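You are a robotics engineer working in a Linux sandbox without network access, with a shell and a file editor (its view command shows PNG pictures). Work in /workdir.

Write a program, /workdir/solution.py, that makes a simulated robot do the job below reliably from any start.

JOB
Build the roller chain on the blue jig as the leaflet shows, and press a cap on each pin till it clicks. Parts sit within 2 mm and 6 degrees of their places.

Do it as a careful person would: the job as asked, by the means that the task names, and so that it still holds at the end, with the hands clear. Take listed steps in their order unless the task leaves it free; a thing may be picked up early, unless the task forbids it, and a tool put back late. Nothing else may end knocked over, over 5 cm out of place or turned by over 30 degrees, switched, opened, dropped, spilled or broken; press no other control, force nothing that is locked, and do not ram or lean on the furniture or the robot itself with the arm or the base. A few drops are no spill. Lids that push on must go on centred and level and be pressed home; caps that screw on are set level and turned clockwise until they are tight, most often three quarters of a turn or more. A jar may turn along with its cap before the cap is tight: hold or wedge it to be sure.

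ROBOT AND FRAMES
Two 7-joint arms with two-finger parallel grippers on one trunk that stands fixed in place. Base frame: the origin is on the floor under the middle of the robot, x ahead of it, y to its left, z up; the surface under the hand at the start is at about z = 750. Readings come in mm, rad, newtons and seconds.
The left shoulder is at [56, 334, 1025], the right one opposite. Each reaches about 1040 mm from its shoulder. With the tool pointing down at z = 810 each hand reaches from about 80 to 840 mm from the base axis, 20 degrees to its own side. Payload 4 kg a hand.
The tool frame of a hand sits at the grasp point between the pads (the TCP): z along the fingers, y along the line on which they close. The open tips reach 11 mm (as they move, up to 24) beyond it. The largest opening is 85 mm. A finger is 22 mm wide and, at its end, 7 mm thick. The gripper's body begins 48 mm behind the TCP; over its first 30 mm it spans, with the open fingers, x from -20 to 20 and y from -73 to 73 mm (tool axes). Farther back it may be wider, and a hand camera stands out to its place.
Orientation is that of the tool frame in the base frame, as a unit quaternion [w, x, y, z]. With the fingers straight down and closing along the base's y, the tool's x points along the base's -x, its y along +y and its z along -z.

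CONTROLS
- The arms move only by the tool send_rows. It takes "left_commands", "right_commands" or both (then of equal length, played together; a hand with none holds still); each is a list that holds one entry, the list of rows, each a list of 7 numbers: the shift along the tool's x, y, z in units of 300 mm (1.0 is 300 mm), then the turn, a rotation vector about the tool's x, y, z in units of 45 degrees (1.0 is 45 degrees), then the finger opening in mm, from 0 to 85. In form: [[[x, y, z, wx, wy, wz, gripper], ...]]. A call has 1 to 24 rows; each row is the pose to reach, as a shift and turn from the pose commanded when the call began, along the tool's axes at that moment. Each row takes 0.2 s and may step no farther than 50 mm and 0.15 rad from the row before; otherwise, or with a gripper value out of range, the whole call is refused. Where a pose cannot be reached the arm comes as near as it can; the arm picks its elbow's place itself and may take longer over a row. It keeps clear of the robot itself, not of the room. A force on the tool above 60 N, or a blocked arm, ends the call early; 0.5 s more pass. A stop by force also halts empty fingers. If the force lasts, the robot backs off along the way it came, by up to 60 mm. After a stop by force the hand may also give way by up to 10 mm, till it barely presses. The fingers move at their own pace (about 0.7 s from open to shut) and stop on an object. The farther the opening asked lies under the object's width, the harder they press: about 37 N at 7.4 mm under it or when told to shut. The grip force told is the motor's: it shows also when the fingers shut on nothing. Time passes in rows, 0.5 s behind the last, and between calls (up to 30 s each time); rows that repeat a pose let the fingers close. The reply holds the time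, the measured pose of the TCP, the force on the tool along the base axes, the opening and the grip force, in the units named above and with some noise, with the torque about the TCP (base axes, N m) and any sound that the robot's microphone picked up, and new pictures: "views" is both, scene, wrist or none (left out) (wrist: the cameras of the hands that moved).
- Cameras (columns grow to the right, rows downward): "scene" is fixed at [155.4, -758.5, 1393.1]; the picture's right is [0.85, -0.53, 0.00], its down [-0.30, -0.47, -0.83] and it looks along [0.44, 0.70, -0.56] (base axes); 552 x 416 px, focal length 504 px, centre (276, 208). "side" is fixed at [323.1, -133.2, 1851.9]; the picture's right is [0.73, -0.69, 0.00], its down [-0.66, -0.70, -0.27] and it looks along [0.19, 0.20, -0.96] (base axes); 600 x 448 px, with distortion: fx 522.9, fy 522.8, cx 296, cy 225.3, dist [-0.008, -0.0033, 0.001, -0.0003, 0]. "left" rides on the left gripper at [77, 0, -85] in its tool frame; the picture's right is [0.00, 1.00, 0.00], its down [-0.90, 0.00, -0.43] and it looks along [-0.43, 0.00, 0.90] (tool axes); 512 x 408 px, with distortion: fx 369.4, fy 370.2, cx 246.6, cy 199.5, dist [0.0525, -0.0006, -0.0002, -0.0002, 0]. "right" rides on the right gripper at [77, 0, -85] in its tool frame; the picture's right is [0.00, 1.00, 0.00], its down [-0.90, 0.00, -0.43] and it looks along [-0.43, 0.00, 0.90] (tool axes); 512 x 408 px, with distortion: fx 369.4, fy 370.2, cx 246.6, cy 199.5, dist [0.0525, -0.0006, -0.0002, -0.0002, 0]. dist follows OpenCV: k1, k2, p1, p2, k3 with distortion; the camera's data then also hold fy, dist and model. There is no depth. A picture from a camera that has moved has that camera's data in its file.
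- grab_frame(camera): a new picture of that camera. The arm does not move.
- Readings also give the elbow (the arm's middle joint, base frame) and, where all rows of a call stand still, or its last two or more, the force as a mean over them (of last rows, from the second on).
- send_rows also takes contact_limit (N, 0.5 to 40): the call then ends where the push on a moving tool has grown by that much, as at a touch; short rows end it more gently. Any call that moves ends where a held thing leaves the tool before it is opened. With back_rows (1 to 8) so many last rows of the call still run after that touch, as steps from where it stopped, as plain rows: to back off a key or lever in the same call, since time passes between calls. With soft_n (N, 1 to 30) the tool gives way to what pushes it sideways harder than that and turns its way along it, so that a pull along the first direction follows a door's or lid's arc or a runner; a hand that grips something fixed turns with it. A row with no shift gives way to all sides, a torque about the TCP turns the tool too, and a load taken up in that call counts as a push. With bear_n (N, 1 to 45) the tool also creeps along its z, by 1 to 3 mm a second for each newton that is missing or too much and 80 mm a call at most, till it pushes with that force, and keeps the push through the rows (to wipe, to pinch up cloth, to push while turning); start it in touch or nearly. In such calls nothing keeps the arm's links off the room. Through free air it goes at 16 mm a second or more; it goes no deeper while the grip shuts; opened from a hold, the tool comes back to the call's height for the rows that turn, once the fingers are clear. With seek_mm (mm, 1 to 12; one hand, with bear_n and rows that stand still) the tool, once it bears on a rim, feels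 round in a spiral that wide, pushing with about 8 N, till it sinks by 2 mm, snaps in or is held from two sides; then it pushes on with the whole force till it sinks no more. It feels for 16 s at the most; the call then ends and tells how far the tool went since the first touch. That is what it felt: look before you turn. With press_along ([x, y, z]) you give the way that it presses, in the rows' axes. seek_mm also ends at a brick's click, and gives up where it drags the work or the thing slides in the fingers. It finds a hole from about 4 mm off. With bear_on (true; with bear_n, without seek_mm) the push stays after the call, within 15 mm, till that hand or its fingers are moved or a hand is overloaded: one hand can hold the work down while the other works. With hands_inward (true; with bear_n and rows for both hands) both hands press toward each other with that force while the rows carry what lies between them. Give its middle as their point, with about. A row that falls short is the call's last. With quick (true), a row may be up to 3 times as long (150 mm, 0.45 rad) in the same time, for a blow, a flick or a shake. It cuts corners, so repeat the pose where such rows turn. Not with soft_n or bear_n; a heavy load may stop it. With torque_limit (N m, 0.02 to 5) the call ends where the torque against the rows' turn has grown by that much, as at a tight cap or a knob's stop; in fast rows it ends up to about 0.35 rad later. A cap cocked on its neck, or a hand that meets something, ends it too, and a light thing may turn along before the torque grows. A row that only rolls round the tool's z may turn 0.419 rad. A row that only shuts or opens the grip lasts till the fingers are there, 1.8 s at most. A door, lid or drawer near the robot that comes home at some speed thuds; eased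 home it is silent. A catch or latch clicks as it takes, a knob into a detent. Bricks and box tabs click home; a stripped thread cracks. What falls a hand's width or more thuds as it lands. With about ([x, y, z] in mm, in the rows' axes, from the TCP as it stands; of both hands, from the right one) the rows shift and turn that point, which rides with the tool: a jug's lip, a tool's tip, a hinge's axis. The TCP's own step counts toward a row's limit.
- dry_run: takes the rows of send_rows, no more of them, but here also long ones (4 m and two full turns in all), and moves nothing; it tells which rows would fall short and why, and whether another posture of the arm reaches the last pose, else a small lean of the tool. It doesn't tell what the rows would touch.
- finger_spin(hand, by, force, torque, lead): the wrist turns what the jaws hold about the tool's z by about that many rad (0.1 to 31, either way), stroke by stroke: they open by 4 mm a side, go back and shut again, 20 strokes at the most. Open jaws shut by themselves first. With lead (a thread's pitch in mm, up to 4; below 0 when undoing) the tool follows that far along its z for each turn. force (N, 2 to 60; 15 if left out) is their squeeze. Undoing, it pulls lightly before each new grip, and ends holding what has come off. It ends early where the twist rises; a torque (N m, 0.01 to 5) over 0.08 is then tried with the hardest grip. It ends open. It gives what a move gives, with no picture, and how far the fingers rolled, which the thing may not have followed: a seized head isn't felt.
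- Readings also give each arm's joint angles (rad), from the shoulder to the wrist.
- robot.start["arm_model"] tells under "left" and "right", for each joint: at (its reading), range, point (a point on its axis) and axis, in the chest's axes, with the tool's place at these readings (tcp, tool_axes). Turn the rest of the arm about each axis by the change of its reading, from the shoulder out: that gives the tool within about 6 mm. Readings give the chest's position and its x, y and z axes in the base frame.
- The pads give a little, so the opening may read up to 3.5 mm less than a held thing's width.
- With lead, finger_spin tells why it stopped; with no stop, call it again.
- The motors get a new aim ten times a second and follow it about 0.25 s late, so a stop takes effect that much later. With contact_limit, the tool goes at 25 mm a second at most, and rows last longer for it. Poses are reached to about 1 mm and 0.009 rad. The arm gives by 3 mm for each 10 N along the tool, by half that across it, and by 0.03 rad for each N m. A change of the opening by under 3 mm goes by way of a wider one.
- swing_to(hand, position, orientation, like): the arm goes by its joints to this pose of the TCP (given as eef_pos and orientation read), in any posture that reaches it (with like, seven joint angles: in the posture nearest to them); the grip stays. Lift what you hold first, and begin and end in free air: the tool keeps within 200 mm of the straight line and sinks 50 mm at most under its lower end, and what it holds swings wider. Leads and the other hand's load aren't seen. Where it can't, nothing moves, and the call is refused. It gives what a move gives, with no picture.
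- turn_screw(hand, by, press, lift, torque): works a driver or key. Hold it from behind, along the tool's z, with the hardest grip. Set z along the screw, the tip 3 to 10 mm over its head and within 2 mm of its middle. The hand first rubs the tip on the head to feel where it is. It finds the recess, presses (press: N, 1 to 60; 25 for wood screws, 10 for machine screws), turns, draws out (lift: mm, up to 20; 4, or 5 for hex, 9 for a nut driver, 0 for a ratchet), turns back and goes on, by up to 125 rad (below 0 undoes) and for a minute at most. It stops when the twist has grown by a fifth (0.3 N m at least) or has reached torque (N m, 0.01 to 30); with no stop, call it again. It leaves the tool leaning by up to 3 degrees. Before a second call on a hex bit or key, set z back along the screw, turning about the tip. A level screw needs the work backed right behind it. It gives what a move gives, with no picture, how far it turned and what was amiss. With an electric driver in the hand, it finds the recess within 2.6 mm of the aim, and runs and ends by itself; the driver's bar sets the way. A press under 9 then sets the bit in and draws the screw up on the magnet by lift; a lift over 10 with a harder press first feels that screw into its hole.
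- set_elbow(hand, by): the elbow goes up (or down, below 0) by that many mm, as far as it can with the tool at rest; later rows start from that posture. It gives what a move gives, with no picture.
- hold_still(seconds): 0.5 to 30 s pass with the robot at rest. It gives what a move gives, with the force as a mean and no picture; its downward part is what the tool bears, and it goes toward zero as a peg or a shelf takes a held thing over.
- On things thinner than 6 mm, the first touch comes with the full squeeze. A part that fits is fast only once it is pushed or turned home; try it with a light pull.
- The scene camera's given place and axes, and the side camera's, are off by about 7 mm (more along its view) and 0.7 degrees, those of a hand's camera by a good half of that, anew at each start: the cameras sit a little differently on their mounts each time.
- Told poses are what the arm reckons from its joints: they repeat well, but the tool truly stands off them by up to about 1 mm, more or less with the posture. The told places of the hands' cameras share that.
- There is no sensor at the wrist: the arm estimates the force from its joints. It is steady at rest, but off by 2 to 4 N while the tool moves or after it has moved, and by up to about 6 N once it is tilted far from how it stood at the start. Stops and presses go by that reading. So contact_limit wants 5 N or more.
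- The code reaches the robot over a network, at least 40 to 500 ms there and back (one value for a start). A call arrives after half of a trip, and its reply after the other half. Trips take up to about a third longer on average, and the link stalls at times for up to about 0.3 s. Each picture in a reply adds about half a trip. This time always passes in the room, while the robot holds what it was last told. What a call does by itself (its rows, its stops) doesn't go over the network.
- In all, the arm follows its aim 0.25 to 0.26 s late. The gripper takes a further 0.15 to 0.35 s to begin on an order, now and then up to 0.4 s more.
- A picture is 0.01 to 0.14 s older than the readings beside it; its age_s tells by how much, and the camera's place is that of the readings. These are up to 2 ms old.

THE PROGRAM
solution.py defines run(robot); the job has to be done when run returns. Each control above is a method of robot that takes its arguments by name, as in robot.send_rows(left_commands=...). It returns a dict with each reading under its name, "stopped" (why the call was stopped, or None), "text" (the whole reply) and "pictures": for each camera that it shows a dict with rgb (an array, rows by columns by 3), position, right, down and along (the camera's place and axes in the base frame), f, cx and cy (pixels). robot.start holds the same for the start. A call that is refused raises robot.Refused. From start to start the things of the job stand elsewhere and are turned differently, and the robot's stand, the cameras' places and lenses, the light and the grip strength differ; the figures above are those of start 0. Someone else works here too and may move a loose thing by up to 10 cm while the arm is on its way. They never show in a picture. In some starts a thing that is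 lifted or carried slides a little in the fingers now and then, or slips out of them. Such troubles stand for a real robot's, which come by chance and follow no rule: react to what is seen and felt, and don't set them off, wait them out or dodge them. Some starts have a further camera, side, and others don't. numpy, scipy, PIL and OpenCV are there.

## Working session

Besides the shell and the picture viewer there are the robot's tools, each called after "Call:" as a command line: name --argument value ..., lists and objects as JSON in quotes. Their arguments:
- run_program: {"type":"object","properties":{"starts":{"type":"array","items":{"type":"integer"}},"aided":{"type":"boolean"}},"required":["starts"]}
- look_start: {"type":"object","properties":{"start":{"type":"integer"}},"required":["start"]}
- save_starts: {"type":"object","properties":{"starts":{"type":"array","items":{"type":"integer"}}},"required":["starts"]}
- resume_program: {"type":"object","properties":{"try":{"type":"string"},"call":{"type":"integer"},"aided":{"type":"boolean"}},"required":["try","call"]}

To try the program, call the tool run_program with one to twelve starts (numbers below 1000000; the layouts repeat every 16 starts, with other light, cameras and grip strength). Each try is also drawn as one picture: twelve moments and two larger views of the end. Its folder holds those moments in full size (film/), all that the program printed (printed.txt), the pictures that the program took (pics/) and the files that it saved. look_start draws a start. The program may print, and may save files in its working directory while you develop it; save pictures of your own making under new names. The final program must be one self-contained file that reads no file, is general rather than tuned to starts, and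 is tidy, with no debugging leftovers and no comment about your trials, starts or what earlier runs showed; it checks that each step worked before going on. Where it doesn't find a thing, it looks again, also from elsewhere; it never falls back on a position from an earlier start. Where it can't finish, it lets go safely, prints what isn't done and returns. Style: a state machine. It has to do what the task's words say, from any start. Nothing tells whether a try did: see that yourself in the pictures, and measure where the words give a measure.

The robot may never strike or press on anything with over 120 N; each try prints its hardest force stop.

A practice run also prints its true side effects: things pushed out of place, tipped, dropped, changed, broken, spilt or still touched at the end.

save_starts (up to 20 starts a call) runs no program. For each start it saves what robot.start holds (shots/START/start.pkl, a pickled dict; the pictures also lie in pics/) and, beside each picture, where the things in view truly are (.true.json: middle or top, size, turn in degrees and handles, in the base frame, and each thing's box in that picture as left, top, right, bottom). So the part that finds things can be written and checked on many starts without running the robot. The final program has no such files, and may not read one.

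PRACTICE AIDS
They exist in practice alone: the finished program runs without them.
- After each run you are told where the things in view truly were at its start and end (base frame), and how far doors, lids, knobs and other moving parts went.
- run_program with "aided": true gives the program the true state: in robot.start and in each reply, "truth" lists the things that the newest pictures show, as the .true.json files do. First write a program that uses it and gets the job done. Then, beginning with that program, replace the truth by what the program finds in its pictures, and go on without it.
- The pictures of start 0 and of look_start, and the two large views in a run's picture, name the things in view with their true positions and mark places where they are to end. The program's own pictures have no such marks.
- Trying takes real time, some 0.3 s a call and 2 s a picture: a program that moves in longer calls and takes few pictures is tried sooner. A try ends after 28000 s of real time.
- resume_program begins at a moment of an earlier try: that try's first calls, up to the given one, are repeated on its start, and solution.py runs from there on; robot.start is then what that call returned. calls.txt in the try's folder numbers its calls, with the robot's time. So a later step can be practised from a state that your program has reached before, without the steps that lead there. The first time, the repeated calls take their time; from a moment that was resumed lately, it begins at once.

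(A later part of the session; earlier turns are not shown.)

Call:
run_program --starts '[58,59,60,61,62,63]' --aided false

```text
start 58: the program ran to its end; ended at 593 s after 369 calls; force stops 0; side effects: none; picture: runs/038_start58/film.png
truly, at the start (base frame, mm): chain pin middle [489.0, 319.0, 774.0], turned -141.0 degrees; outer plate middle [505.0, -191.0, 770.0], turned -9.0 degrees; chain pin middle [534.0, 323.0, 774.0], turned 170.0 degrees; outer plate middle [496.0, -245.0, 770.0], turned -9.0 degrees; chain pin middle [495.0, 255.0, 774.0], turned -152.0 degrees; outer plate middle [487.0, -298.0, 770.0], turned -9.0 degrees; chain pin middle [568.0, 231.0, 788.0], turned 74.0 degrees; outer plate middle [478.0, -351.0, 770.0], turned -9.0 degrees; roller link middle [387.0, -73.0, 765.0], turned 61.0 degrees; roller link middle [662.0, 239.0, 765.0], turned -67.0 degrees; roller link middle [643.0, -331.0, 765.0], turned -130.0 degrees; retaining cap middle [710.0, -393.0, 755.0], turned 49.0 degrees; retaining cap middle [489.0, 5.0, 755.0], turned -21.0 degrees; retaining cap middle [739.0, -190.0, 755.0], turned 42.0 degrees; retaining cap middle [675.0, -235.0, 755.0], turned -117.0 degrees; plate rest middle [492.0, -271.0, 759.0], turned -99.0 degrees
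truly, at the end (base frame, mm): chain pin middle [590.0, -165.0, 786.0], turned 173.0 degrees; outer plate middle [590.0, -40.0, 768.0], turned 90.0 degrees; chain pin middle [590.0, -115.0, 786.0], turned 140.0 degrees; outer plate middle [591.0, -140.0, 768.0], turned 90.0 degrees; chain pin middle [590.0, -65.0, 786.0], turned -152.0 degrees; outer plate middle [590.0, -140.0, 803.0], turned 90.0 degrees; chain pin middle [590.0, -15.0, 786.0], turned 73.0 degrees; outer plate middle [590.0, -40.0, 803.0], turned 90.0 degrees; roller link middle [590.0, 10.0, 786.0], turned 90.0 degrees; roller link middle [590.0, -190.0, 786.0], turned -90.0 degrees; roller link middle [590.0, -90.0, 786.0], turned -90.0 degrees; retaining cap middle [590.0, -65.0, 811.0], turned 48.0 degrees; retaining cap middle [590.0, -15.0, 811.0], turned -25.0 degrees; retaining cap middle [590.0, -115.0, 811.0], turned 41.0 degrees; retaining cap middle [590.0, -165.0, 811.0], turned -117.0 degrees; plate rest middle [492.0, -271.0, 759.0], turned -99.0 degrees
pin 4 is in place
pin 3 is in place
pin 2 is in place
pin 1 is in place
lower plate 2 is in place
lower plate 1 is in place
roller link 3 is in place
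roller link 2 is in place
roller link 1 is in place
upper plate 2 is in place
upper plate 1 is in place
cap 4 is in place
cap 1 is in place
cap 2 is pressed home
cap 3 is in place
cap 1 is pressed home
cap 2 is pressed home
cap 3 is pressed home
cap 4 is pressed home
The chain is built and all four caps have clicked.

start 59: the program ran to its end; ended at 680 s after 409 calls; force stops 0; side effects: none; picture: runs/038_start59/film.png
truly, at the start (base frame, mm): chain pin middle [685.0, 348.0, 774.0], turned -108.0 degrees; outer plate middle [650.0, -316.0, 770.0], turned 15.0 degrees; chain pin middle [631.0, -22.0, 786.0], turned 87.0 degrees; outer plate middle [664.0, -369.0, 770.0], turned 15.0 degrees; chain pin middle [542.0, 163.0, 774.0], turned 99.0 degrees; outer plate middle [678.0, -421.0, 770.0], turned 15.0 degrees; chain pin middle [801.0, -50.0, 774.0], turned 6.0 degrees; outer plate middle [692.0, -473.0, 770.0], turned 15.0 degrees; roller link middle [761.0, 159.0, 765.0], turned -45.0 degrees; roller link middle [537.0, -23.0, 765.0], turned -69.0 degrees; roller link middle [687.0, 157.0, 765.0], turned 94.0 degrees; retaining cap middle [755.0, -76.0, 755.0], turned -39.0 degrees; retaining cap middle [584.0, -297.0, 755.0], turned -82.0 degrees; retaining cap middle [720.0, -258.0, 755.0], turned -51.0 degrees; retaining cap middle [486.0, -347.0, 755.0], turned -129.0 degrees; pin stand middle [600.0, 210.0, 763.0], turned -90.0 degrees
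truly, at the end (base frame, mm): chain pin middle [640.0, -165.0, 786.0], turned -154.0 degrees; outer plate middle [640.0, -140.0, 768.0], turned 90.0 degrees; chain pin middle [640.0, -115.0, 786.0], turned 88.0 degrees; outer plate middle [640.0, -140.0, 803.0], turned 90.0 degrees; chain pin middle [640.0, -15.0, 786.0], turned 99.0 degrees; outer plate middle [640.0, -40.0, 768.0], turned 90.0 degrees; chain pin middle [640.0, -65.0, 786.0], turned 6.0 degrees; outer plate middle [640.0, -39.0, 803.0], turned 90.0 degrees; roller link middle [640.0, -190.0, 786.0], turned 90.0 degrees; roller link middle [640.0, -89.0, 786.0], turned -90.0 degrees; roller link middle [640.0, 11.0, 786.0], turned 90.0 degrees; retaining cap middle [640.0, -165.0, 811.0], turned -39.0 degrees; retaining cap middle [640.0, -65.0, 811.0], turned -67.0 degrees; retaining cap middle [640.0, -115.0, 811.0], turned -70.0 degrees; retaining cap middle [640.0, -15.0, 811.0], turned -129.0 degrees; vee block middle [400.0, -750.0, 771.0], turned 0.0 degrees
pin 2 is in place
pin 3 is in place
pin 4 is in place
pin 1 is in place
lower plate 1 is in place
lower plate 2 is in place
roller link 2 is in place
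roller link 3 is in place
roller link 1 is in place
upper plate 1 is in place
A plate slipped out of the fingers.
upper plate 2 is in place
cap 1 is in place
cap 2 is in place
cap 3 is pressed home
cap 4 is in place
cap 1 is pressed home
cap 2 is pressed home
cap 3 is pressed home
cap 4 is pressed home
The chain is built and all four caps have clicked.

start 60: the program ran to its end; ended at 487 s after 357 calls; force stops 0; side effects: none; picture: runs/038_start60/film.png
truly, at the start (base frame, mm): chain pin middle [708.0, 215.0, 774.0], turned -4.0 degrees; outer plate middle [442.0, -326.0, 770.0], turned -24.0 degrees; chain pin middle [538.0, -2.0, 786.0], turned -3.0 degrees; outer plate middle [420.0, -375.0, 770.0], turned -24.0 degrees; chain pin middle [544.0, -50.0, 786.0], turned -132.0 degrees; outer plate middle [399.0, -425.0, 770.0], turned -24.0 degrees; chain pin middle [427.0, -73.0, 774.0], turned 85.0 degrees; outer plate middle [377.0, -474.0, 770.0], turned -24.0 degrees; roller link middle [586.0, 156.0, 765.0], turned -125.0 degrees; roller link middle [338.0, 10.0, 765.0], turned -164.0 degrees; roller link middle [634.0, -22.0, 765.0], turned 95.0 degrees; retaining cap middle [640.0, -135.0, 755.0], turned 31.0 degrees; retaining cap middle [428.0, 83.0, 755.0], turned 115.0 degrees; retaining cap middle [669.0, -373.0, 755.0], turned -139.0 degrees; retaining cap middle [622.0, -304.0, 755.0], turned -117.0 degrees; pin stand middle [500.0, 210.0, 763.0], turned -90.0 degrees
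truly, at the end (base frame, mm): chain pin middle [540.0, -165.0, 786.0], turned -34.0 degrees; outer plate middle [540.0, -140.0, 768.0], turned 90.0 degrees; chain pin middle [540.0, -15.0, 786.0], turned -2.0 degrees; outer plate middle [540.0, -40.0, 768.0], turned 90.0 degrees; chain pin middle [540.0, -65.0, 786.0], turned -132.0 degrees; outer plate middle [540.0, -40.0, 803.0], turned 90.0 degrees; chain pin middle [540.0, -115.0, 786.0], turned 86.0 degrees; outer plate middle [540.0, -140.0, 803.0], turned 90.0 degrees; roller link middle [540.0, -190.0, 786.0], turned -90.0 degrees; roller link middle [540.0, -90.0, 786.0], turned -90.0 degrees; roller link middle [540.0, 10.0, 786.0], turned 90.0 degrees; retaining cap middle [540.0, -165.0, 811.0], turned 33.0 degrees; retaining cap middle [540.0, -15.0, 811.0], turned 117.0 degrees; retaining cap middle [540.0, -65.0, 811.0], turned -140.0 degrees; retaining cap middle [540.0, -115.0, 811.0], turned -113.0 degrees; plate rest middle [410.0, -400.0, 759.0], turned -114.0 degrees
pin 3 is in place
pin 4 is in place
pin 2 is in place
pin 1 is in place
lower plate 2 is in place
lower plate 1 is in place
roller link 3 is in place
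roller link 2 is in place
roller link 1 is in place
upper plate 2 is in place
upper plate 1 is in place
cap 1 is in place
cap 4 is in place
cap 2 is in place
cap 3 is in place
cap 1 is pressed home
cap 2 is pressed home
cap 3 is pressed home
cap 4 is pressed home
The chain is built and all four caps have clicked.

start 61: the program ran to its end; ended at 535 s after 354 calls; force stops 0; side effects: none; picture: runs/038_start61/film.png
truly, at the start (base frame, mm): chain pin middle [623.0, 394.0, 774.0], turned 70.0 degrees; outer plate middle [537.0, -279.0, 770.0], turned 10.0 degrees; chain pin middle [479.0, 222.0, 774.0], turned 120.0 degrees; outer plate middle [547.0, -333.0, 770.0], turned 10.0 degrees; chain pin middle [608.0, -58.0, 786.0], turned -91.0 degrees; outer plate middle [556.0, -386.0, 770.0], turned 10.0 degrees; chain pin middle [545.0, 377.0, 774.0], turned 154.0 degrees; outer plate middle [565.0, -439.0, 770.0], turned 10.0 degrees; roller link middle [621.0, 242.0, 765.0], turned 59.0 degrees; roller link middle [701.0, 308.0, 765.0], turned -68.0 degrees; roller link middle [684.0, -184.0, 765.0], turned 45.0 degrees; retaining cap middle [765.0, -147.0, 755.0], turned -30.0 degrees; retaining cap middle [405.0, -337.0, 755.0], turned -131.0 degrees; retaining cap middle [779.0, -267.0, 755.0], turned -112.0 degrees; retaining cap middle [647.0, -256.0, 755.0], turned 125.0 degrees; pin stand middle [550.0, 260.0, 763.0], turned -90.0 degrees
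truly, at the end (base frame, mm): chain pin middle [590.0, -115.0, 786.0], turned 40.0 degrees; outer plate middle [590.0, 10.0, 768.0], turned 90.0 degrees; chain pin middle [590.0, 35.0, 786.0], turned 120.0 degrees; outer plate middle [590.0, -90.0, 768.0], turned 90.0 degrees; outer plate middle [590.0, -90.0, 803.0], turned 90.0 degrees; chain pin middle [590.0, -65.0, 786.0], turned 155.0 degrees; outer plate middle [590.0, 10.0, 803.0], turned 90.0 degrees; roller link middle [590.0, 61.0, 786.0], turned -90.0 degrees; roller link middle [590.0, -140.0, 786.0], turned -90.0 degrees; roller link middle [590.0, -40.0, 786.0], turned 90.0 degrees; retaining cap middle [590.0, -115.0, 811.0], turned -30.0 degrees; retaining cap middle [590.0, 35.0, 811.0], turned -130.0 degrees; retaining cap middle [590.0, -15.0, 811.0], turned -111.0 degrees; retaining cap middle [590.0, -65.0, 811.0], turned 123.0 degrees; plate rest middle [551.0, -359.0, 759.0], turned -80.0 degrees; vee block middle [350.0, -700.0, 771.0], turned 0.0 degrees
pin 3 is in place
pin 4 is in place
pin 2 is in place
pin 1 is in place
lower plate 2 is in place
lower plate 1 is in place
roller link 2 is in place
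roller link 3 is in place
roller link 1 is in place
upper plate 2 is in place
upper plate 1 is in place
cap 1 is in place
cap 2 is in place
cap 3 is in place
cap 4 is in place
cap 1 is pressed home
cap 2 is pressed home
cap 3 is pressed home
cap 4 is pressed home
The chain is built and all four caps have clicked.

start 62: the program ran to its end; ended at 612 s after 379 calls; force stops 0; side effects: none; picture: runs/038_start62/film.png
truly, at the start (base frame, mm): chain pin middle [451.0, 74.0, 774.0], turned -102.0 degrees; outer plate middle [395.0, -116.0, 770.0], turned -5.0 degrees; chain pin middle [402.0, 369.0, 774.0], turned 101.0 degrees; outer plate middle [390.0, -170.0, 770.0], turned -5.0 degrees; chain pin middle [718.0, 169.0, 774.0], turned 108.0 degrees; outer plate middle [385.0, -223.0, 770.0], turned -5.0 degrees; chain pin middle [490.0, -60.0, 774.0], turned 33.0 degrees; outer plate middle [380.0, -277.0, 770.0], turned -5.0 degrees; roller link middle [649.0, 425.0, 765.0], turned 10.0 degrees; roller link middle [711.0, 258.0, 765.0], turned 98.0 degrees; roller link middle [643.0, 206.0, 765.0], turned -107.0 degrees; retaining cap middle [396.0, 173.0, 755.0], turned 84.0 degrees; retaining cap middle [434.0, -49.0, 755.0], turned 45.0 degrees; retaining cap middle [618.0, 59.0, 755.0], turned 156.0 degrees; retaining cap middle [643.0, -276.0, 755.0], turned 47.0 degrees; pin stand middle [500.0, 310.0, 763.0], turned -90.0 degrees
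truly, at the end (base frame, mm): chain pin middle [540.0, 35.0, 786.0], turned -103.0 degrees; outer plate middle [540.0, 60.0, 768.0], turned 90.0 degrees; chain pin middle [540.0, -15.0, 786.0], turned 101.0 degrees; outer plate middle [540.0, -40.0, 768.0], turned -90.0 degrees; chain pin middle [540.0, 85.0, 786.0], turned 108.0 degrees; outer plate middle [540.0, 60.0, 803.0], turned 90.0 degrees; chain pin middle [540.0, -65.0, 786.0], turned 32.0 degrees; outer plate middle [540.0, -40.0, 803.0], turned 90.0 degrees; roller link middle [540.0, 110.0, 786.0], turned -89.0 degrees; roller link middle [540.0, -90.0, 786.0], turned 90.0 degrees; roller link middle [540.0, 10.0, 786.0], turned 90.0 degrees; retaining cap middle [540.0, 85.0, 811.0], turned 82.0 degrees; retaining cap middle [540.0, -65.0, 811.0], turned 45.0 degrees; retaining cap middle [540.0, 35.0, 811.0], turned 148.0 degrees; retaining cap middle [540.0, -15.0, 811.0], turned 33.0 degrees; vee block middle [300.0, -650.0, 771.0], turned 0.0 degrees
pin 3 is in place
pin 4 is in place
pin 2 is in place
pin 1 is in place
lower plate 2 is in place
lower plate 1 is in place
roller link 2 is in place
roller link 3 is in place
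roller link 1 is in place
upper plate 2 is in place
upper plate 1 is in place
cap 3 is pressed home
cap 1 is in place
cap 4 is in place
cap 2 is in place
cap 1 is pressed home
cap 2 is pressed home
cap 3 is pressed home
cap 4 is pressed home
The chain is built and all four caps have clicked.

start 63: the program ran to its end; ended at 509 s after 357 calls; force stops 0; side effects: none; picture: runs/038_start63/film.png
truly, at the start (base frame, mm): chain pin middle [772.0, 251.0, 774.0], turned 39.0 degrees; outer plate middle [572.0, -234.0, 770.0], turned 3.0 degrees; chain pin middle [498.0, 184.0, 774.0], turned 46.0 degrees; outer plate middle [575.0, -288.0, 770.0], turned 3.0 degrees; chain pin middle [572.0, 39.0, 786.0], turned 30.0 degrees; outer plate middle [578.0, -342.0, 770.0], turned 3.0 degrees; chain pin middle [516.0, -19.0, 774.0], turned 133.0 degrees; outer plate middle [581.0, -396.0, 770.0], turned 3.0 degrees; roller link middle [626.0, 371.0, 765.0], turned -92.0 degrees; roller link middle [426.0, 185.0, 765.0], turned 59.0 degrees; roller link middle [663.0, 86.0, 765.0], turned -1.0 degrees; retaining cap middle [516.0, -148.0, 755.0], turned 52.0 degrees; retaining cap middle [711.0, -51.0, 755.0], turned 179.0 degrees; retaining cap middle [465.0, -346.0, 755.0], turned -17.0 degrees; retaining cap middle [412.0, -239.0, 755.0], turned -104.0 degrees; pin stand middle [550.0, 310.0, 763.0], turned -90.0 degrees
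truly, at the end (base frame, mm): chain pin middle [590.0, -65.0, 786.0], turned 39.0 degrees; outer plate middle [590.0, -40.0, 768.0], turned 90.0 degrees; chain pin middle [590.0, 85.0, 786.0], turned 45.0 degrees; outer plate middle [590.0, 60.0, 768.0], turned 90.0 degrees; chain pin middle [590.0, 35.0, 786.0], turned 30.0 degrees; outer plate middle [590.0, 60.0, 803.0], turned 90.0 degrees; chain pin middle [590.0, -15.0, 786.0], turned 133.0 degrees; outer plate middle [590.0, -40.0, 803.0], turned 90.0 degrees; roller link middle [590.0, 110.0, 786.0], turned 90.0 degrees; roller link middle [590.0, -90.0, 786.0], turned 90.0 degrees; roller link middle [590.0, 10.0, 786.0], turned -90.0 degrees; retaining cap middle [590.0, -65.0, 811.0], turned 53.0 degrees; retaining cap middle [590.0, -15.0, 811.0], turned -179.0 degrees; retaining cap middle [590.0, 85.0, 811.0], turned -17.0 degrees; retaining cap middle [590.0, 35.0, 811.0], turned -100.0 degrees; vee block middle [350.0, -650.0, 771.0], turned 0.0 degrees
pin 3 is in place
pin 2 is in place
pin 4 is in place
pin 1 is in place
lower plate 1 is in place
lower plate 2 is in place
roller link 2 is in place
roller link 1 is in place
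roller link 3 is in place
upper plate 1 is in place
upper plate 2 is in place
cap 2 is in place
cap 1 is in place
cap 3 is in place
cap 4 is in place
cap 1 is pressed home
cap 2 is pressed home
cap 3 is pressed home
cap 4 is pressed home
The chain is built and all four caps have clicked.
```

View /workdir/runs/038_start61/film.png

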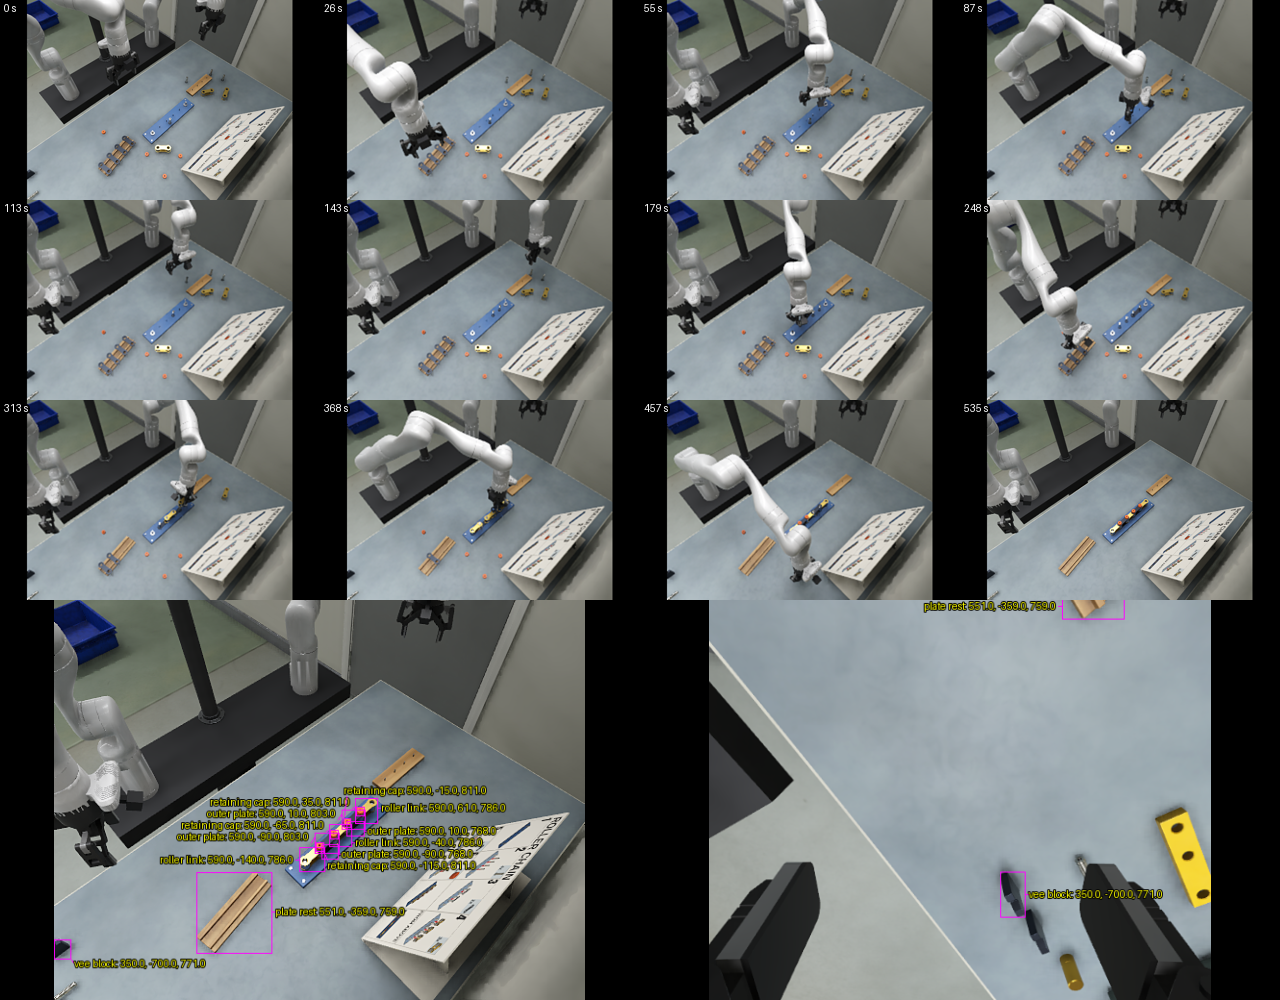

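```bash
cd /workdir; ls runs/038_start61/pics | tail -12; ls runs/038_start61/film; cat dev/mp.py
```

```text
349_right.json
349_right.png
355_right.json
355_right.png
364_right.json
364_right.png
374_right.json
374_right.png
383_right.json
383_right.png
392_right.json
392_right.png
00_0s.png
01_26s.png
02_55s.png
03_87s.png
04_113s.png
05_143s.png
06_179s.png
07_248s.png
08_313s.png
09_368s.png
10_457s.png
11_535s.png
import sys,glob
from PIL import Image,ImageDraw
run,a,b=sys.argv[1],int(sys.argv[2]),int(sys.argv[3]); cols=int(sys.argv[4]) if len(sys.argv)>4 else 4; sc=float(sys.argv[5]) if len(sys.argv)>5 else 1
F=sorted((f for f in glob.glob(f'/workdir/runs/{run}/pics/*.png') if f[:-4].split('_')[-1] in('left','right')),key=lambda f:int(f.split('/')[-1].split('_')[0]))
F=[f for f in F if not f.split('/')[-1].startswith('000')]
print(len(F)); F=F[a:b]; w,h=int(512*sc),int(408*sc)
W=Image.new('RGB',(w*cols,h*((len(F)+cols-1)//cols)))
for k,f in enumerate(F):
    im=Image.open(f).convert('RGB').resize((w,h),Image.LANCZOS); ImageDraw.Draw(im).text((3,3),f"{a+k}:"+f.split('/')[-1][:-4],fill=(255,255,0)); W.paste(im,(k%cols*w,k//cols*h))
W.save('/workdir/pics/a.png')
```

Call:
run_program --starts '[64,65,66,67,68,69]' --aided false

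```text
start 64: the program ran to its end; ended at 720 s after 370 calls; force stops 0; side effects: none; picture: runs/039_start64/film.png
truly, at the start (base frame, mm): chain pin middle [544.0, 379.0, 774.0], turned -107.0 degrees; outer plate middle [637.0, -195.0, 770.0], turned 10.0 degrees; chain pin middle [797.0, 142.0, 774.0], turned 79.0 degrees; outer plate middle [647.0, -248.0, 770.0], turned 10.0 degrees; chain pin middle [717.0, 266.0, 774.0], turned 118.0 degrees; outer plate middle [656.0, -302.0, 770.0], turned 10.0 degrees; chain pin middle [774.0, 9.0, 774.0], turned -17.0 degrees; outer plate middle [666.0, -355.0, 770.0], turned 10.0 degrees; roller link middle [425.0, 152.0, 765.0], turned 74.0 degrees; roller link middle [749.0, 76.0, 765.0], turned -99.0 degrees; roller link middle [736.0, -174.0, 765.0], turned 78.0 degrees; retaining cap middle [720.0, 218.0, 755.0], turned 159.0 degrees; retaining cap middle [724.0, 162.0, 755.0], turned -104.0 degrees; retaining cap middle [593.0, -445.0, 755.0], turned 119.0 degrees; retaining cap middle [528.0, -300.0, 755.0], turned -139.0 degrees; pin stand middle [600.0, 310.0, 763.0], turned -90.0 degrees
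truly, at the end (base frame, mm): chain pin middle [640.0, -65.0, 786.0], turned -137.0 degrees; outer plate middle [640.0, -40.0, 768.0], turned 90.0 degrees; chain pin middle [640.0, 85.0, 786.0], turned 78.0 degrees; outer plate middle [640.0, 60.0, 768.0], turned 90.0 degrees; chain pin middle [640.0, 35.0, 786.0], turned 116.0 degrees; outer plate middle [640.0, -40.0, 803.0], turned 90.0 degrees; chain pin middle [640.0, -15.0, 786.0], turned -17.0 degrees; outer plate middle [640.0, 60.0, 803.0], turned 90.0 degrees; roller link middle [640.0, 110.0, 786.0], turned 90.0 degrees; roller link middle [640.0, 10.0, 786.0], turned -90.0 degrees; roller link middle [640.0, -90.0, 786.0], turned 90.0 degrees; retaining cap middle [640.0, 35.0, 811.0], turned 158.0 degrees; retaining cap middle [640.0, 85.0, 811.0], turned -104.0 degrees; retaining cap middle [640.0, -15.0, 811.0], turned 134.0 degrees; retaining cap middle [640.0, -65.0, 811.0], turned -140.0 degrees; vee block middle [400.0, -650.0, 771.0], turned 0.0 degrees
pin 2 is in place
pin 4 is in place
pin 3 is in place
pin 1 is in place
lower plate 1 is in place
lower plate 2 is in place
roller link 1 is in place
roller link 3 is in place
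roller link 2 is in place
upper plate 1 is in place
upper plate 2 is in place
cap 4 is in place
cap 3 is in place
cap 1 is in place
cap 2 is in place
cap 1 is pressed home
cap 2 is pressed home
cap 3 is pressed home
cap 4 is pressed home
The chain is built and all four caps have clicked.

start 65: the program ran to its end; ended at 659 s after 442 calls; force stops 0; side effects: none; picture: runs/039_start65/film.png
truly, at the start (base frame, mm): chain pin middle [664.0, -72.0, 786.0], turned -141.0 degrees; outer plate middle [644.0, -309.0, 770.0], turned -6.0 degrees; chain pin middle [733.0, 326.0, 774.0], turned -42.0 degrees; outer plate middle [638.0, -363.0, 770.0], turned -6.0 degrees; chain pin middle [716.0, -124.0, 757.0], turned 100.0 degrees; outer plate middle [632.0, -416.0, 770.0], turned -6.0 degrees; chain pin middle [806.0, 243.0, 774.0], turned -179.0 degrees; outer plate middle [626.0, -470.0, 770.0], turned -6.0 degrees; roller link middle [498.0, -24.0, 765.0], turned 15.0 degrees; roller link middle [680.0, 161.0, 765.0], turned 103.0 degrees; roller link middle [839.0, 156.0, 765.0], turned -132.0 degrees; retaining cap middle [772.0, -281.0, 755.0], turned -68.0 degrees; retaining cap middle [719.0, -451.0, 755.0], turned -106.0 degrees; retaining cap middle [510.0, -526.0, 755.0], turned -107.0 degrees; retaining cap middle [492.0, -231.0, 755.0], turned 42.0 degrees; pin stand middle [600.0, 210.0, 763.0], turned -90.0 degrees
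truly, at the end (base frame, mm): chain pin middle [640.0, -14.0, 786.0], turned -140.0 degrees; outer plate middle [640.0, -140.0, 768.0], turned 90.0 degrees; chain pin middle [640.0, -115.0, 786.0], turned -72.0 degrees; outer plate middle [640.0, -39.0, 768.0], turned 90.0 degrees; chain pin middle [640.0, -165.0, 786.0], turned -65.0 degrees; outer plate middle [640.0, -139.0, 803.0], turned 90.0 degrees; chain pin middle [640.0, -65.0, 786.0], turned 166.0 degrees; outer plate middle [640.0, -40.0, 803.0], turned 90.0 degrees; roller link middle [640.0, -89.0, 786.0], turned 90.0 degrees; roller link middle [640.0, 11.0, 786.0], turned 90.0 degrees; roller link middle [640.0, -189.0, 786.0], turned -90.0 degrees; retaining cap middle [640.0, -14.0, 811.0], turned -66.0 degrees; retaining cap middle [640.0, -115.0, 811.0], turned -132.0 degrees; retaining cap middle [640.0, -65.0, 811.0], turned -92.0 degrees; retaining cap middle [640.0, -165.0, 811.0], turned 42.0 degrees; plate rest middle [635.0, -389.0, 759.0], turned -96.0 degrees
pin 4 is in place
pin 3 is in place
pin 2 is in place
A pin slipped out of the fingers.
pin 1 is in place
lower plate 1 is in place
lower plate 2 is in place
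roller link 2 is in place
A link slipped out of the fingers.
roller link 3 is in place
roller link 1 is in place
upper plate 1 is in place
upper plate 2 is in place
cap 1 is in place
cap 4 is in place
cap 2 is in place
cap 3 is in place
cap 1 is pressed home
cap 2 is pressed home
cap 3 is pressed home
cap 4 is pressed home
The chain is built and all four caps have clicked.

start 66: the program ran to its end; ended at 513 s after 356 calls; force stops 0; side effects: none; picture: runs/039_start66/film.png
truly, at the start (base frame, mm): chain pin middle [429.0, 170.0, 774.0], turned -145.0 degrees; outer plate middle [620.0, -270.0, 770.0], turned -25.0 degrees; chain pin middle [520.0, 208.0, 788.0], turned -43.0 degrees; outer plate middle [596.0, -319.0, 770.0], turned -25.0 degrees; chain pin middle [535.0, 354.0, 774.0], turned -43.0 degrees; outer plate middle [573.0, -368.0, 770.0], turned -25.0 degrees; chain pin middle [403.0, -108.0, 774.0], turned -137.0 degrees; outer plate middle [550.0, -417.0, 770.0], turned -25.0 degrees; roller link middle [574.0, 133.0, 765.0], turned 90.0 degrees; roller link middle [663.0, 211.0, 765.0], turned 136.0 degrees; roller link middle [417.0, -25.0, 765.0], turned 167.0 degrees; retaining cap middle [622.0, -499.0, 755.0], turned -155.0 degrees; retaining cap middle [612.0, -176.0, 755.0], turned 31.0 degrees; retaining cap middle [482.0, -433.0, 755.0], turned 129.0 degrees; retaining cap middle [468.0, -154.0, 755.0], turned 15.0 degrees; pin stand middle [502.0, 221.0, 763.0], turned -88.0 degrees
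truly, at the end (base frame, mm): chain pin middle [540.0, -115.0, 786.0], turned -144.0 degrees; outer plate middle [540.0, -40.0, 768.0], turned 90.0 degrees; chain pin middle [540.0, -15.0, 786.0], turned -42.0 degrees; outer plate middle [540.0, -139.0, 768.0], turned 90.0 degrees; chain pin middle [540.0, -165.0, 786.0], turned -89.0 degrees; outer plate middle [540.0, -40.0, 803.0], turned 90.0 degrees; chain pin middle [540.0, -65.0, 786.0], turned -137.0 degrees; outer plate middle [540.0, -140.0, 803.0], turned 90.0 degrees; roller link middle [540.0, -90.0, 786.0], turned 90.0 degrees; roller link middle [540.0, 10.0, 786.0], turned 90.0 degrees; roller link middle [540.0, -189.0, 786.0], turned -91.0 degrees; retaining cap middle [540.0, -15.0, 811.0], turned -140.0 degrees; retaining cap middle [540.0, -165.0, 811.0], turned 34.0 degrees; retaining cap middle [540.0, -115.0, 811.0], turned 130.0 degrees; retaining cap middle [540.0, -65.0, 811.0], turned 15.0 degrees; plate rest middle [585.0, -344.0, 759.0], turned -115.0 degrees
pin 3 is in place
pin 4 is in place
pin 2 is in place
pin 1 is in place
lower plate 2 is in place
lower plate 1 is in place
roller link 3 is in place
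roller link 2 is in place
roller link 1 is in place
upper plate 2 is in place
upper plate 1 is in place
cap 3 is in place
cap 1 is in place
cap 2 is in place
cap 4 is in place
cap 1 is pressed home
cap 2 is pressed home
cap 3 is pressed home
cap 4 is pressed home
The chain is built and all four caps have clicked.

start 67: the program ran to its end; ended at 565 s after 371 calls; force stops 0; side effects: none; picture: runs/039_start67/film.png
truly, at the start (base frame, mm): chain pin middle [623.0, 157.0, 774.0], turned -70.0 degrees; outer plate middle [629.0, -294.0, 770.0], turned 33.0 degrees; chain pin middle [493.0, 342.0, 774.0], turned 176.0 degrees; outer plate middle [658.0, -339.0, 770.0], turned 33.0 degrees; chain pin middle [652.0, -1.0, 774.0], turned -53.0 degrees; outer plate middle [687.0, -385.0, 770.0], turned 33.0 degrees; chain pin middle [540.0, 80.0, 774.0], turned 70.0 degrees; outer plate middle [716.0, -430.0, 770.0], turned 33.0 degrees; roller link middle [425.0, -23.0, 765.0], turned -67.0 degrees; roller link middle [666.0, -185.0, 765.0], turned 127.0 degrees; roller link middle [487.0, -120.0, 765.0], turned 76.0 degrees; retaining cap middle [751.0, 1.0, 755.0], turned 67.0 degrees; retaining cap middle [534.0, -481.0, 755.0], turned -117.0 degrees; retaining cap middle [563.0, -286.0, 755.0], turned 14.0 degrees; retaining cap middle [428.0, -310.0, 755.0], turned -108.0 degrees; pin stand middle [550.0, 210.0, 763.0], turned -90.0 degrees
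truly, at the end (base frame, mm): chain pin middle [590.0, -115.0, 786.0], turned -85.0 degrees; outer plate middle [590.0, -140.0, 768.0], turned 90.0 degrees; chain pin middle [590.0, -165.0, 786.0], turned 131.0 degrees; outer plate middle [590.0, -40.0, 768.0], turned 90.0 degrees; chain pin middle [590.0, -15.0, 786.0], turned -52.0 degrees; outer plate middle [590.0, -40.0, 803.0], turned 90.0 degrees; chain pin middle [590.0, -65.0, 786.0], turned 71.0 degrees; outer plate middle [591.0, -140.0, 803.0], turned 90.0 degrees; roller link middle [590.0, -190.0, 786.0], turned -90.0 degrees; roller link middle [590.0, -90.0, 786.0], turned -90.0 degrees; roller link middle [590.0, 11.0, 786.0], turned 90.0 degrees; retaining cap middle [590.0, -15.0, 811.0], turned 67.0 degrees; retaining cap middle [590.0, -65.0, 811.0], turned -127.0 degrees; retaining cap middle [590.0, -165.0, 811.0], turned 13.0 degrees; retaining cap middle [590.0, -115.0, 811.0], turned -109.0 degrees; vee block middle [350.0, -750.0, 771.0], turned 0.0 degrees
pin 4 is in place
pin 3 is in place
pin 2 is in place
pin 1 is in place
lower plate 2 is in place
lower plate 1 is in place
roller link 3 is in place
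A link slipped out of the fingers.
roller link 2 is in place
roller link 1 is in place
upper plate 2 is in place
upper plate 1 is in place
cap 4 is in place
cap 1 is in place
cap 2 is in place
cap 3 is in place
cap 1 is pressed home
cap 2 is pressed home
cap 3 is pressed home
cap 4 is pressed home
The chain is built and all four caps have clicked.

start 68: the program ran to its end; ended at 646 s after 356 calls; force stops 0; side effects: none; picture: runs/039_start68/film.png
truly, at the start (base frame, mm): chain pin middle [691.0, 96.0, 774.0], turned -8.0 degrees; outer plate middle [513.0, -307.0, 770.0], turned -33.0 degrees; chain pin middle [683.0, 216.0, 774.0], turned -19.0 degrees; outer plate middle [483.0, -352.0, 770.0], turned -33.0 degrees; chain pin middle [419.0, -45.0, 774.0], turned -50.0 degrees; outer plate middle [453.0, -397.0, 770.0], turned -33.0 degrees; chain pin middle [560.0, 294.0, 774.0], turned -179.0 degrees; outer plate middle [423.0, -442.0, 770.0], turned -33.0 degrees; roller link middle [632.0, 322.0, 765.0], turned 40.0 degrees; roller link middle [605.0, 57.0, 765.0], turned -108.0 degrees; roller link middle [582.0, 214.0, 765.0], turned 107.0 degrees; retaining cap middle [701.0, -227.0, 755.0], turned 178.0 degrees; retaining cap middle [710.0, -118.0, 755.0], turned -86.0 degrees; retaining cap middle [629.0, -118.0, 755.0], turned 95.0 degrees; retaining cap middle [475.0, -18.0, 755.0], turned 93.0 degrees; pin stand middle [500.0, 260.0, 763.0], turned -90.0 degrees
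truly, at the end (base frame, mm): chain pin middle [540.0, 35.0, 786.0], turned -8.0 degrees; outer plate middle [540.0, 10.0, 768.0], turned 90.0 degrees; chain pin middle [540.0, -15.0, 786.0], turned -19.0 degrees; outer plate middle [540.0, -90.0, 803.0], turned 90.0 degrees; chain pin middle [540.0, -65.0, 786.0], turned -50.0 degrees; outer plate middle [540.0, -90.0, 768.0], turned 90.0 degrees; chain pin middle [540.0, -115.0, 786.0], turned 166.0 degrees; outer plate middle [540.0, 10.0, 803.0], turned 90.0 degrees; roller link middle [540.0, -140.0, 786.0], turned -90.0 degrees; roller link middle [540.0, -40.0, 786.0], turned -90.0 degrees; roller link middle [540.0, 60.0, 786.0], turned 90.0 degrees; retaining cap middle [540.0, -15.0, 811.0], turned 177.0 degrees; retaining cap middle [540.0, 35.0, 811.0], turned -86.0 degrees; retaining cap middle [540.0, -115.0, 811.0], turned 93.0 degrees; retaining cap middle [540.0, -65.0, 811.0], turned 94.0 degrees; plate rest middle [468.0, -374.0, 759.0], turned -123.0 degrees
pin 2 is in place
pin 4 is in place
pin 3 is in place
pin 1 is in place
lower plate 2 is in place
lower plate 1 is in place
roller link 2 is in place
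roller link 3 is in place
roller link 1 is in place
upper plate 2 is in place
upper plate 1 is in place
cap 2 is in place
cap 1 is in place
cap 4 is in place
cap 3 is in place
cap 1 is pressed home
cap 2 is pressed home
cap 3 is pressed home
cap 4 is pressed home
The chain is built and all four caps have clicked.

start 69: the program ran to its end; ended at 742 s after 371 calls; force stops 0; side effects: none; picture: runs/039_start69/film.png
truly, at the start (base frame, mm): chain pin middle [506.0, 245.0, 774.0], turned 156.0 degrees; outer plate middle [549.0, -257.0, 770.0], turned 9.0 degrees; chain pin middle [807.0, 235.0, 774.0], turned -17.0 degrees; outer plate middle [557.0, -311.0, 770.0], turned 9.0 degrees; chain pin middle [649.0, 104.0, 786.0], turned -164.0 degrees; outer plate middle [565.0, -364.0, 770.0], turned 9.0 degrees; chain pin middle [746.0, 170.0, 774.0], turned -1.0 degrees; outer plate middle [573.0, -417.0, 770.0], turned 9.0 degrees; roller link middle [713.0, 380.0, 765.0], turned 122.0 degrees; roller link middle [531.0, -21.0, 765.0], turned -56.0 degrees; roller link middle [771.0, -21.0, 765.0], turned 161.0 degrees; retaining cap middle [761.0, -120.0, 755.0], turned -120.0 degrees; retaining cap middle [805.0, 129.0, 755.0], turned -63.0 degrees; retaining cap middle [722.0, -307.0, 755.0], turned -34.0 degrees; retaining cap middle [733.0, -262.0, 755.0], turned 54.0 degrees; pin stand middle [600.0, 310.0, 763.0], turned -90.0 degrees
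truly, at the end (base frame, mm): chain pin middle [640.0, -65.0, 786.0], turned 141.0 degrees; outer plate middle [640.0, -40.0, 768.0], turned 90.0 degrees; chain pin middle [640.0, -15.0, 786.0], turned -18.0 degrees; outer plate middle [640.0, 60.0, 768.0], turned 90.0 degrees; chain pin middle [640.0, 85.0, 786.0], turned -164.0 degrees; outer plate middle [640.0, -39.0, 803.0], turned 90.0 degrees; chain pin middle [640.0, 35.0, 786.0], turned -3.0 degrees; outer plate middle [640.0, 60.0, 803.0], turned 90.0 degrees; roller link middle [640.0, 11.0, 786.0], turned 90.0 degrees; roller link middle [640.0, 110.0, 786.0], turned -90.0 degrees; roller link middle [640.0, -89.0, 786.0], turned 90.0 degrees; retaining cap middle [640.0, -15.0, 811.0], turned -120.0 degrees; retaining cap middle [640.0, 85.0, 811.0], turned -65.0 degrees; retaining cap middle [640.0, 35.0, 811.0], turned -4.0 degrees; retaining cap middle [640.0, -65.0, 811.0], turned 48.0 degrees; vee block middle [400.0, -650.0, 771.0], turned 0.0 degrees
pin 4 is in place
pin 3 is in place
pin 2 is in place
pin 1 is in place
lower plate 1 is in place
lower plate 2 is in place
roller link 3 is in place
roller link 2 is in place
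roller link 1 is in place
upper plate 1 is in place
upper plate 2 is in place
cap 2 is in place
cap 4 is in place
cap 1 is in place
cap 3 is in place
cap 1 is pressed home
cap 2 is pressed home
cap 3 is pressed home
cap 4 is pressed home
The chain is built and all four caps have clicked.
```

View /workdir/runs/039_start65/film.png

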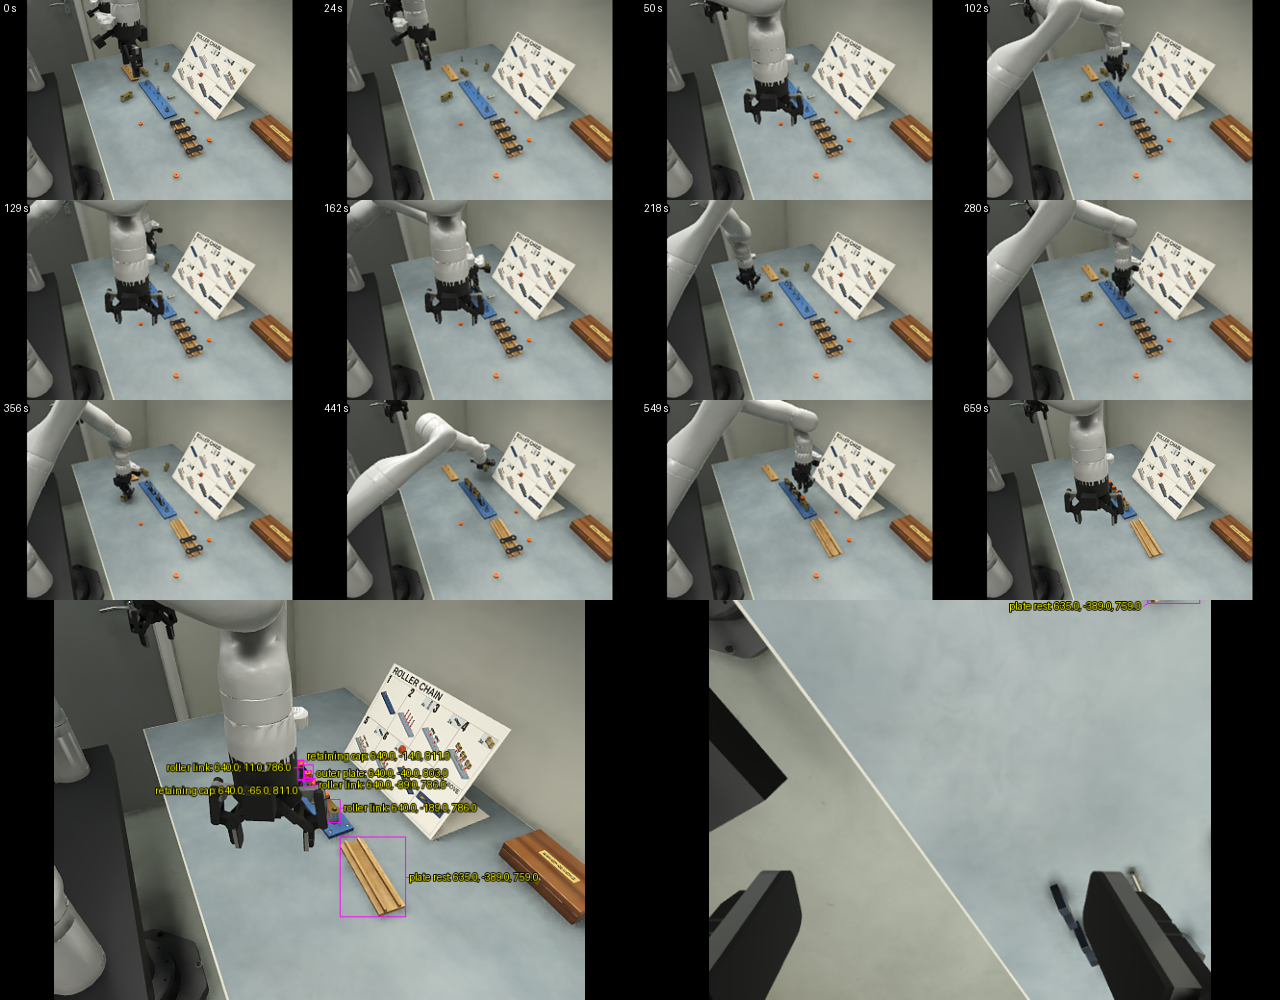

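```bash
cd /workdir; cmp solution.py dev/good_038.py && echo same; grep -n -i -E "trial|tries|earlier run|practice|truth|aided|debug|todo|pickle|imwrite|np\.save|np\.load|[^._a-z]open\(" solution.py | grep -v "def open" | head; echo ---; grep -n -E '#' solution.py | cut -c1-170 | head -80; echo ---; sed -n 1490,1600p solution.py
```

```text
same
1406:MOST_TRIES, MOST_SETBACKS = 120, 12
1433:        self.tries, self.attempts, self.pushed = 0, 0, set()
1596:        if self.tries > MOST_TRIES:
1634:        self.tries += 1
1808:        self.tries += 1
1809:        if self.tries > MOST_TRIES or not self.plan:
---
19:# ---------------------------------------------------------------- geometry
138:# ---------------------------------------------------------------- what the parts look like
168:# How red, green and blue change across an edge, going away from the material.
276:# ---------------------------------------------------------------- what the gripper looks like
295:# ---------------------------------------------------------------- pictures, and fitting shapes to them
486:# ---------------------------------------------------------------- the jig, and calibrating the cameras on it
558:# ---------------------------------------------------------------- finding the loose parts
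560:# The ways to rest: the tilt of the part's z in degrees, its middle's height, and quarter turns from how it is built in.
565:# The ways for a plate or a link to lean on something: its roll and its pitch in degrees.
571:# How far a part's middle may lie from its colour, and what share of its picture has that colour.
574:# Grades of credit.
576:# How many pixels an outline may stand out of the picture.
948:# ---------------------------------------------------------------- moving a hand
1129:# ---------------------------------------------------------------- planning grips and places
1144:# The gripper's body, the camera and the wrist, in the tool frame.
1212:# Where along its z a part is gripped, its width there, and how far the tips go past that point, at best and at least.
1244:# A way to move a part: the tool's poses at both ends, the opening to come with, and the slot (None: the table).
1245:# With an opening of 0, the part is not gripped but dragged.
1393:# ---------------------------------------------------------------- the job
1395:# Poses for looking over the table with the left hand (x, y, z, yaw, lean); the right hand mirrors them.
1400:# Rounds of views for calibrating: how far along the jig to aim, the camera's distance and its yaws to choose from.
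1403:# Spots to look at in a search, and for each round of it the camera's distance and its yaws to choose from.
1445:    # ---- helpers
1551:    # ---- states
---
        if part not in self.scene.loose or self.setbacks(part) >= MOST_SETBACKS:
            return None
        slots = [slot for slot in self.open_slots() if slot.shape is part.shape]
        return Planner(self.scene, part, slots, self.failed_poses).best(self.hands)

    def plan_room_for(self, parts):
        """A plan that lifts another loose part away from beside one of these, or None."""
        near = [other for other in self.scene.loose if other not in parts and self.setbacks(other) < 3
                and clearance(other.pose(other.shape.solids.corners), parts) < 20]
        return next((plan for plan in map(self.plan_for, near) if plan and plan.opening), None)

    def plan_search(self, middle):
        """Lines up the views of a search: outward from the middle, round by round."""
        spots = sorted(SEARCH_SPOTS, key=lambda spot: norm(spot - middle))
        self.to_search = [(spot, distance, yaws) for distance, yaws in SEARCH_ROUNDS for spot in spots]

    def turns_up(self, shape, least, spot, distance, yaws):
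        """Looks at the spot, and tells whether a part of this shape has turned up, with at least that credit."""
        known, view = list(self.scene.loose), self.view_of(spot, distance, yaws, self.hands)
        if not view:
            return False
        for slot in self.open_slots():
            if slot.shape is shape and shape is not CAP and self.scene.seated(slot, [view], SURE):
                self.count_in(slot)
                return True
        self.scene.update([view], shape)
        return any(part.shape is shape and part not in known and part.credit > least for part in self.scene.loose)

    def jig_in(self, view, held):
        """The jig's pose as this view shows it, which takes out what is left of the arm's and camera's errors."""
        chain = [copy(thing) for thing in (self.scene.jig, *self.scene.built.values())]
        fit([view], chain, stiffness([1.5, 1.5, 0.7], [0.15, 0.15, 0.3]), (6, 4, 3, 2, 2), [*self.scene.loose, held])
        return chain[0].pose

    def gap(self):
        """How far the held part stands above its seat."""
        return (self.hand.pose @ self.hold).pos[2] - self.seat.pos[2]

    def is_home(self):
        return self.hand.clicked if self.plan.part.shape is CAP else self.gap() < 2.5

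    def let_go(self):
        """Lets go of the part where it is, and counts it as loose again."""
        part = self.plan.part
        part.pose = self.hand.pose @ self.hold
        if part.shape not in ROUND and part.pose.rot[2, 2] < 0:
            part.pose = part.pose @ Pose(rot=spin(np.pi * X))
        self.scene.loose.append(part)
        self.hand.open(min(self.plan.width + 12, OPEN))
        self.hand.rise(45)

    def count_in(self, slot):
        """Notes that the slot is filled."""
        part = Thing(slot.shape, self.scene.jig.pose @ slot.pose, SURE)
        self.scene.loose = [other for other in self.scene.loose
                            if other.shape is not part.shape or not overlap(part, other)]
        self.scene.built[slot] = part
        self.trouble_spots.clear()
        self.plan_search(part.pose.pos)
        print(f"{slot.name} is {'pressed home' if slot in self.pushed else 'in place'}")

    # ---- states

    def survey(self):
        """Looks over the table until it has found the jig."""
        for poses in SURVEYS:
            for hand, (x, y, z, yaw, lean) in product(self.hands, poses):
                with suppress(Blocked):
                    pose = Pose([x, y * hand.side, z], tool_rot(yaw * hand.side * DEG, lean * DEG))
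                    self.surveys.append((hand, self.view_from(hand, pose)))
            for hand in self.hands:
                hand.grey = table_grey([view for owner, view in self.surveys if owner is hand])
            views = [hand.renewed(view) for hand, view in self.surveys]
            guess = next(patches(views, JIG), None)
            if guess:
                self.scene = Scene(Thing(JIG, guess), views)
                return self.calibrate
        print("The jig was not found.")
        return self.finish

    def calibrate(self):
        """Calibrates both cameras on the jig, and then finds the parts in the survey's views."""
        seen, guess = list(self.surveys), self.scene.jig.pose
        for aims in JIG_VIEWS:
            for hand, (along, distance, yaws) in product(self.hands[::-1], aims):
                view = self.view_of(guess.pos + along * hand.side * Y, distance, np.multiply(yaws, hand.side), [hand])
                seen += [(hand, view)] if view else []
            by_hand = [[hand.renewed(view) for owner, view in seen if owner is hand] for hand in self.hands]
            mounts, jig, counts = calibrate(by_hand, [hand.mount for hand in self.hands], guess)
            if min(counts) > 3:
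                break
        if min(counts) < 2:
            print("The jig does not show well enough to both cameras.")
            return self.finish
        for hand, mount in zip(self.hands, mounts):
            hand.mount = mount
        views = [hand.renewed(view) for hand, view in self.surveys]
        self.scene = Scene(Thing(JIG, jig), views)
        self.scene.update(views)
        self.surveys.clear()
        self.plan_search(jig.pos)
        return self.choose

    def choose(self):
        """Picks the next part to move: first what lies in the chain's way, then what the leaflet asks for."""
        slots = self.open_slots()
        if self.tries > MOST_TRIES:
            return self.finish
        if not slots:
            return self.go_over
        wanted = [part for part in self.scene.loose if part.shape is slots[0].shape or self.in_the_way(part)]
```

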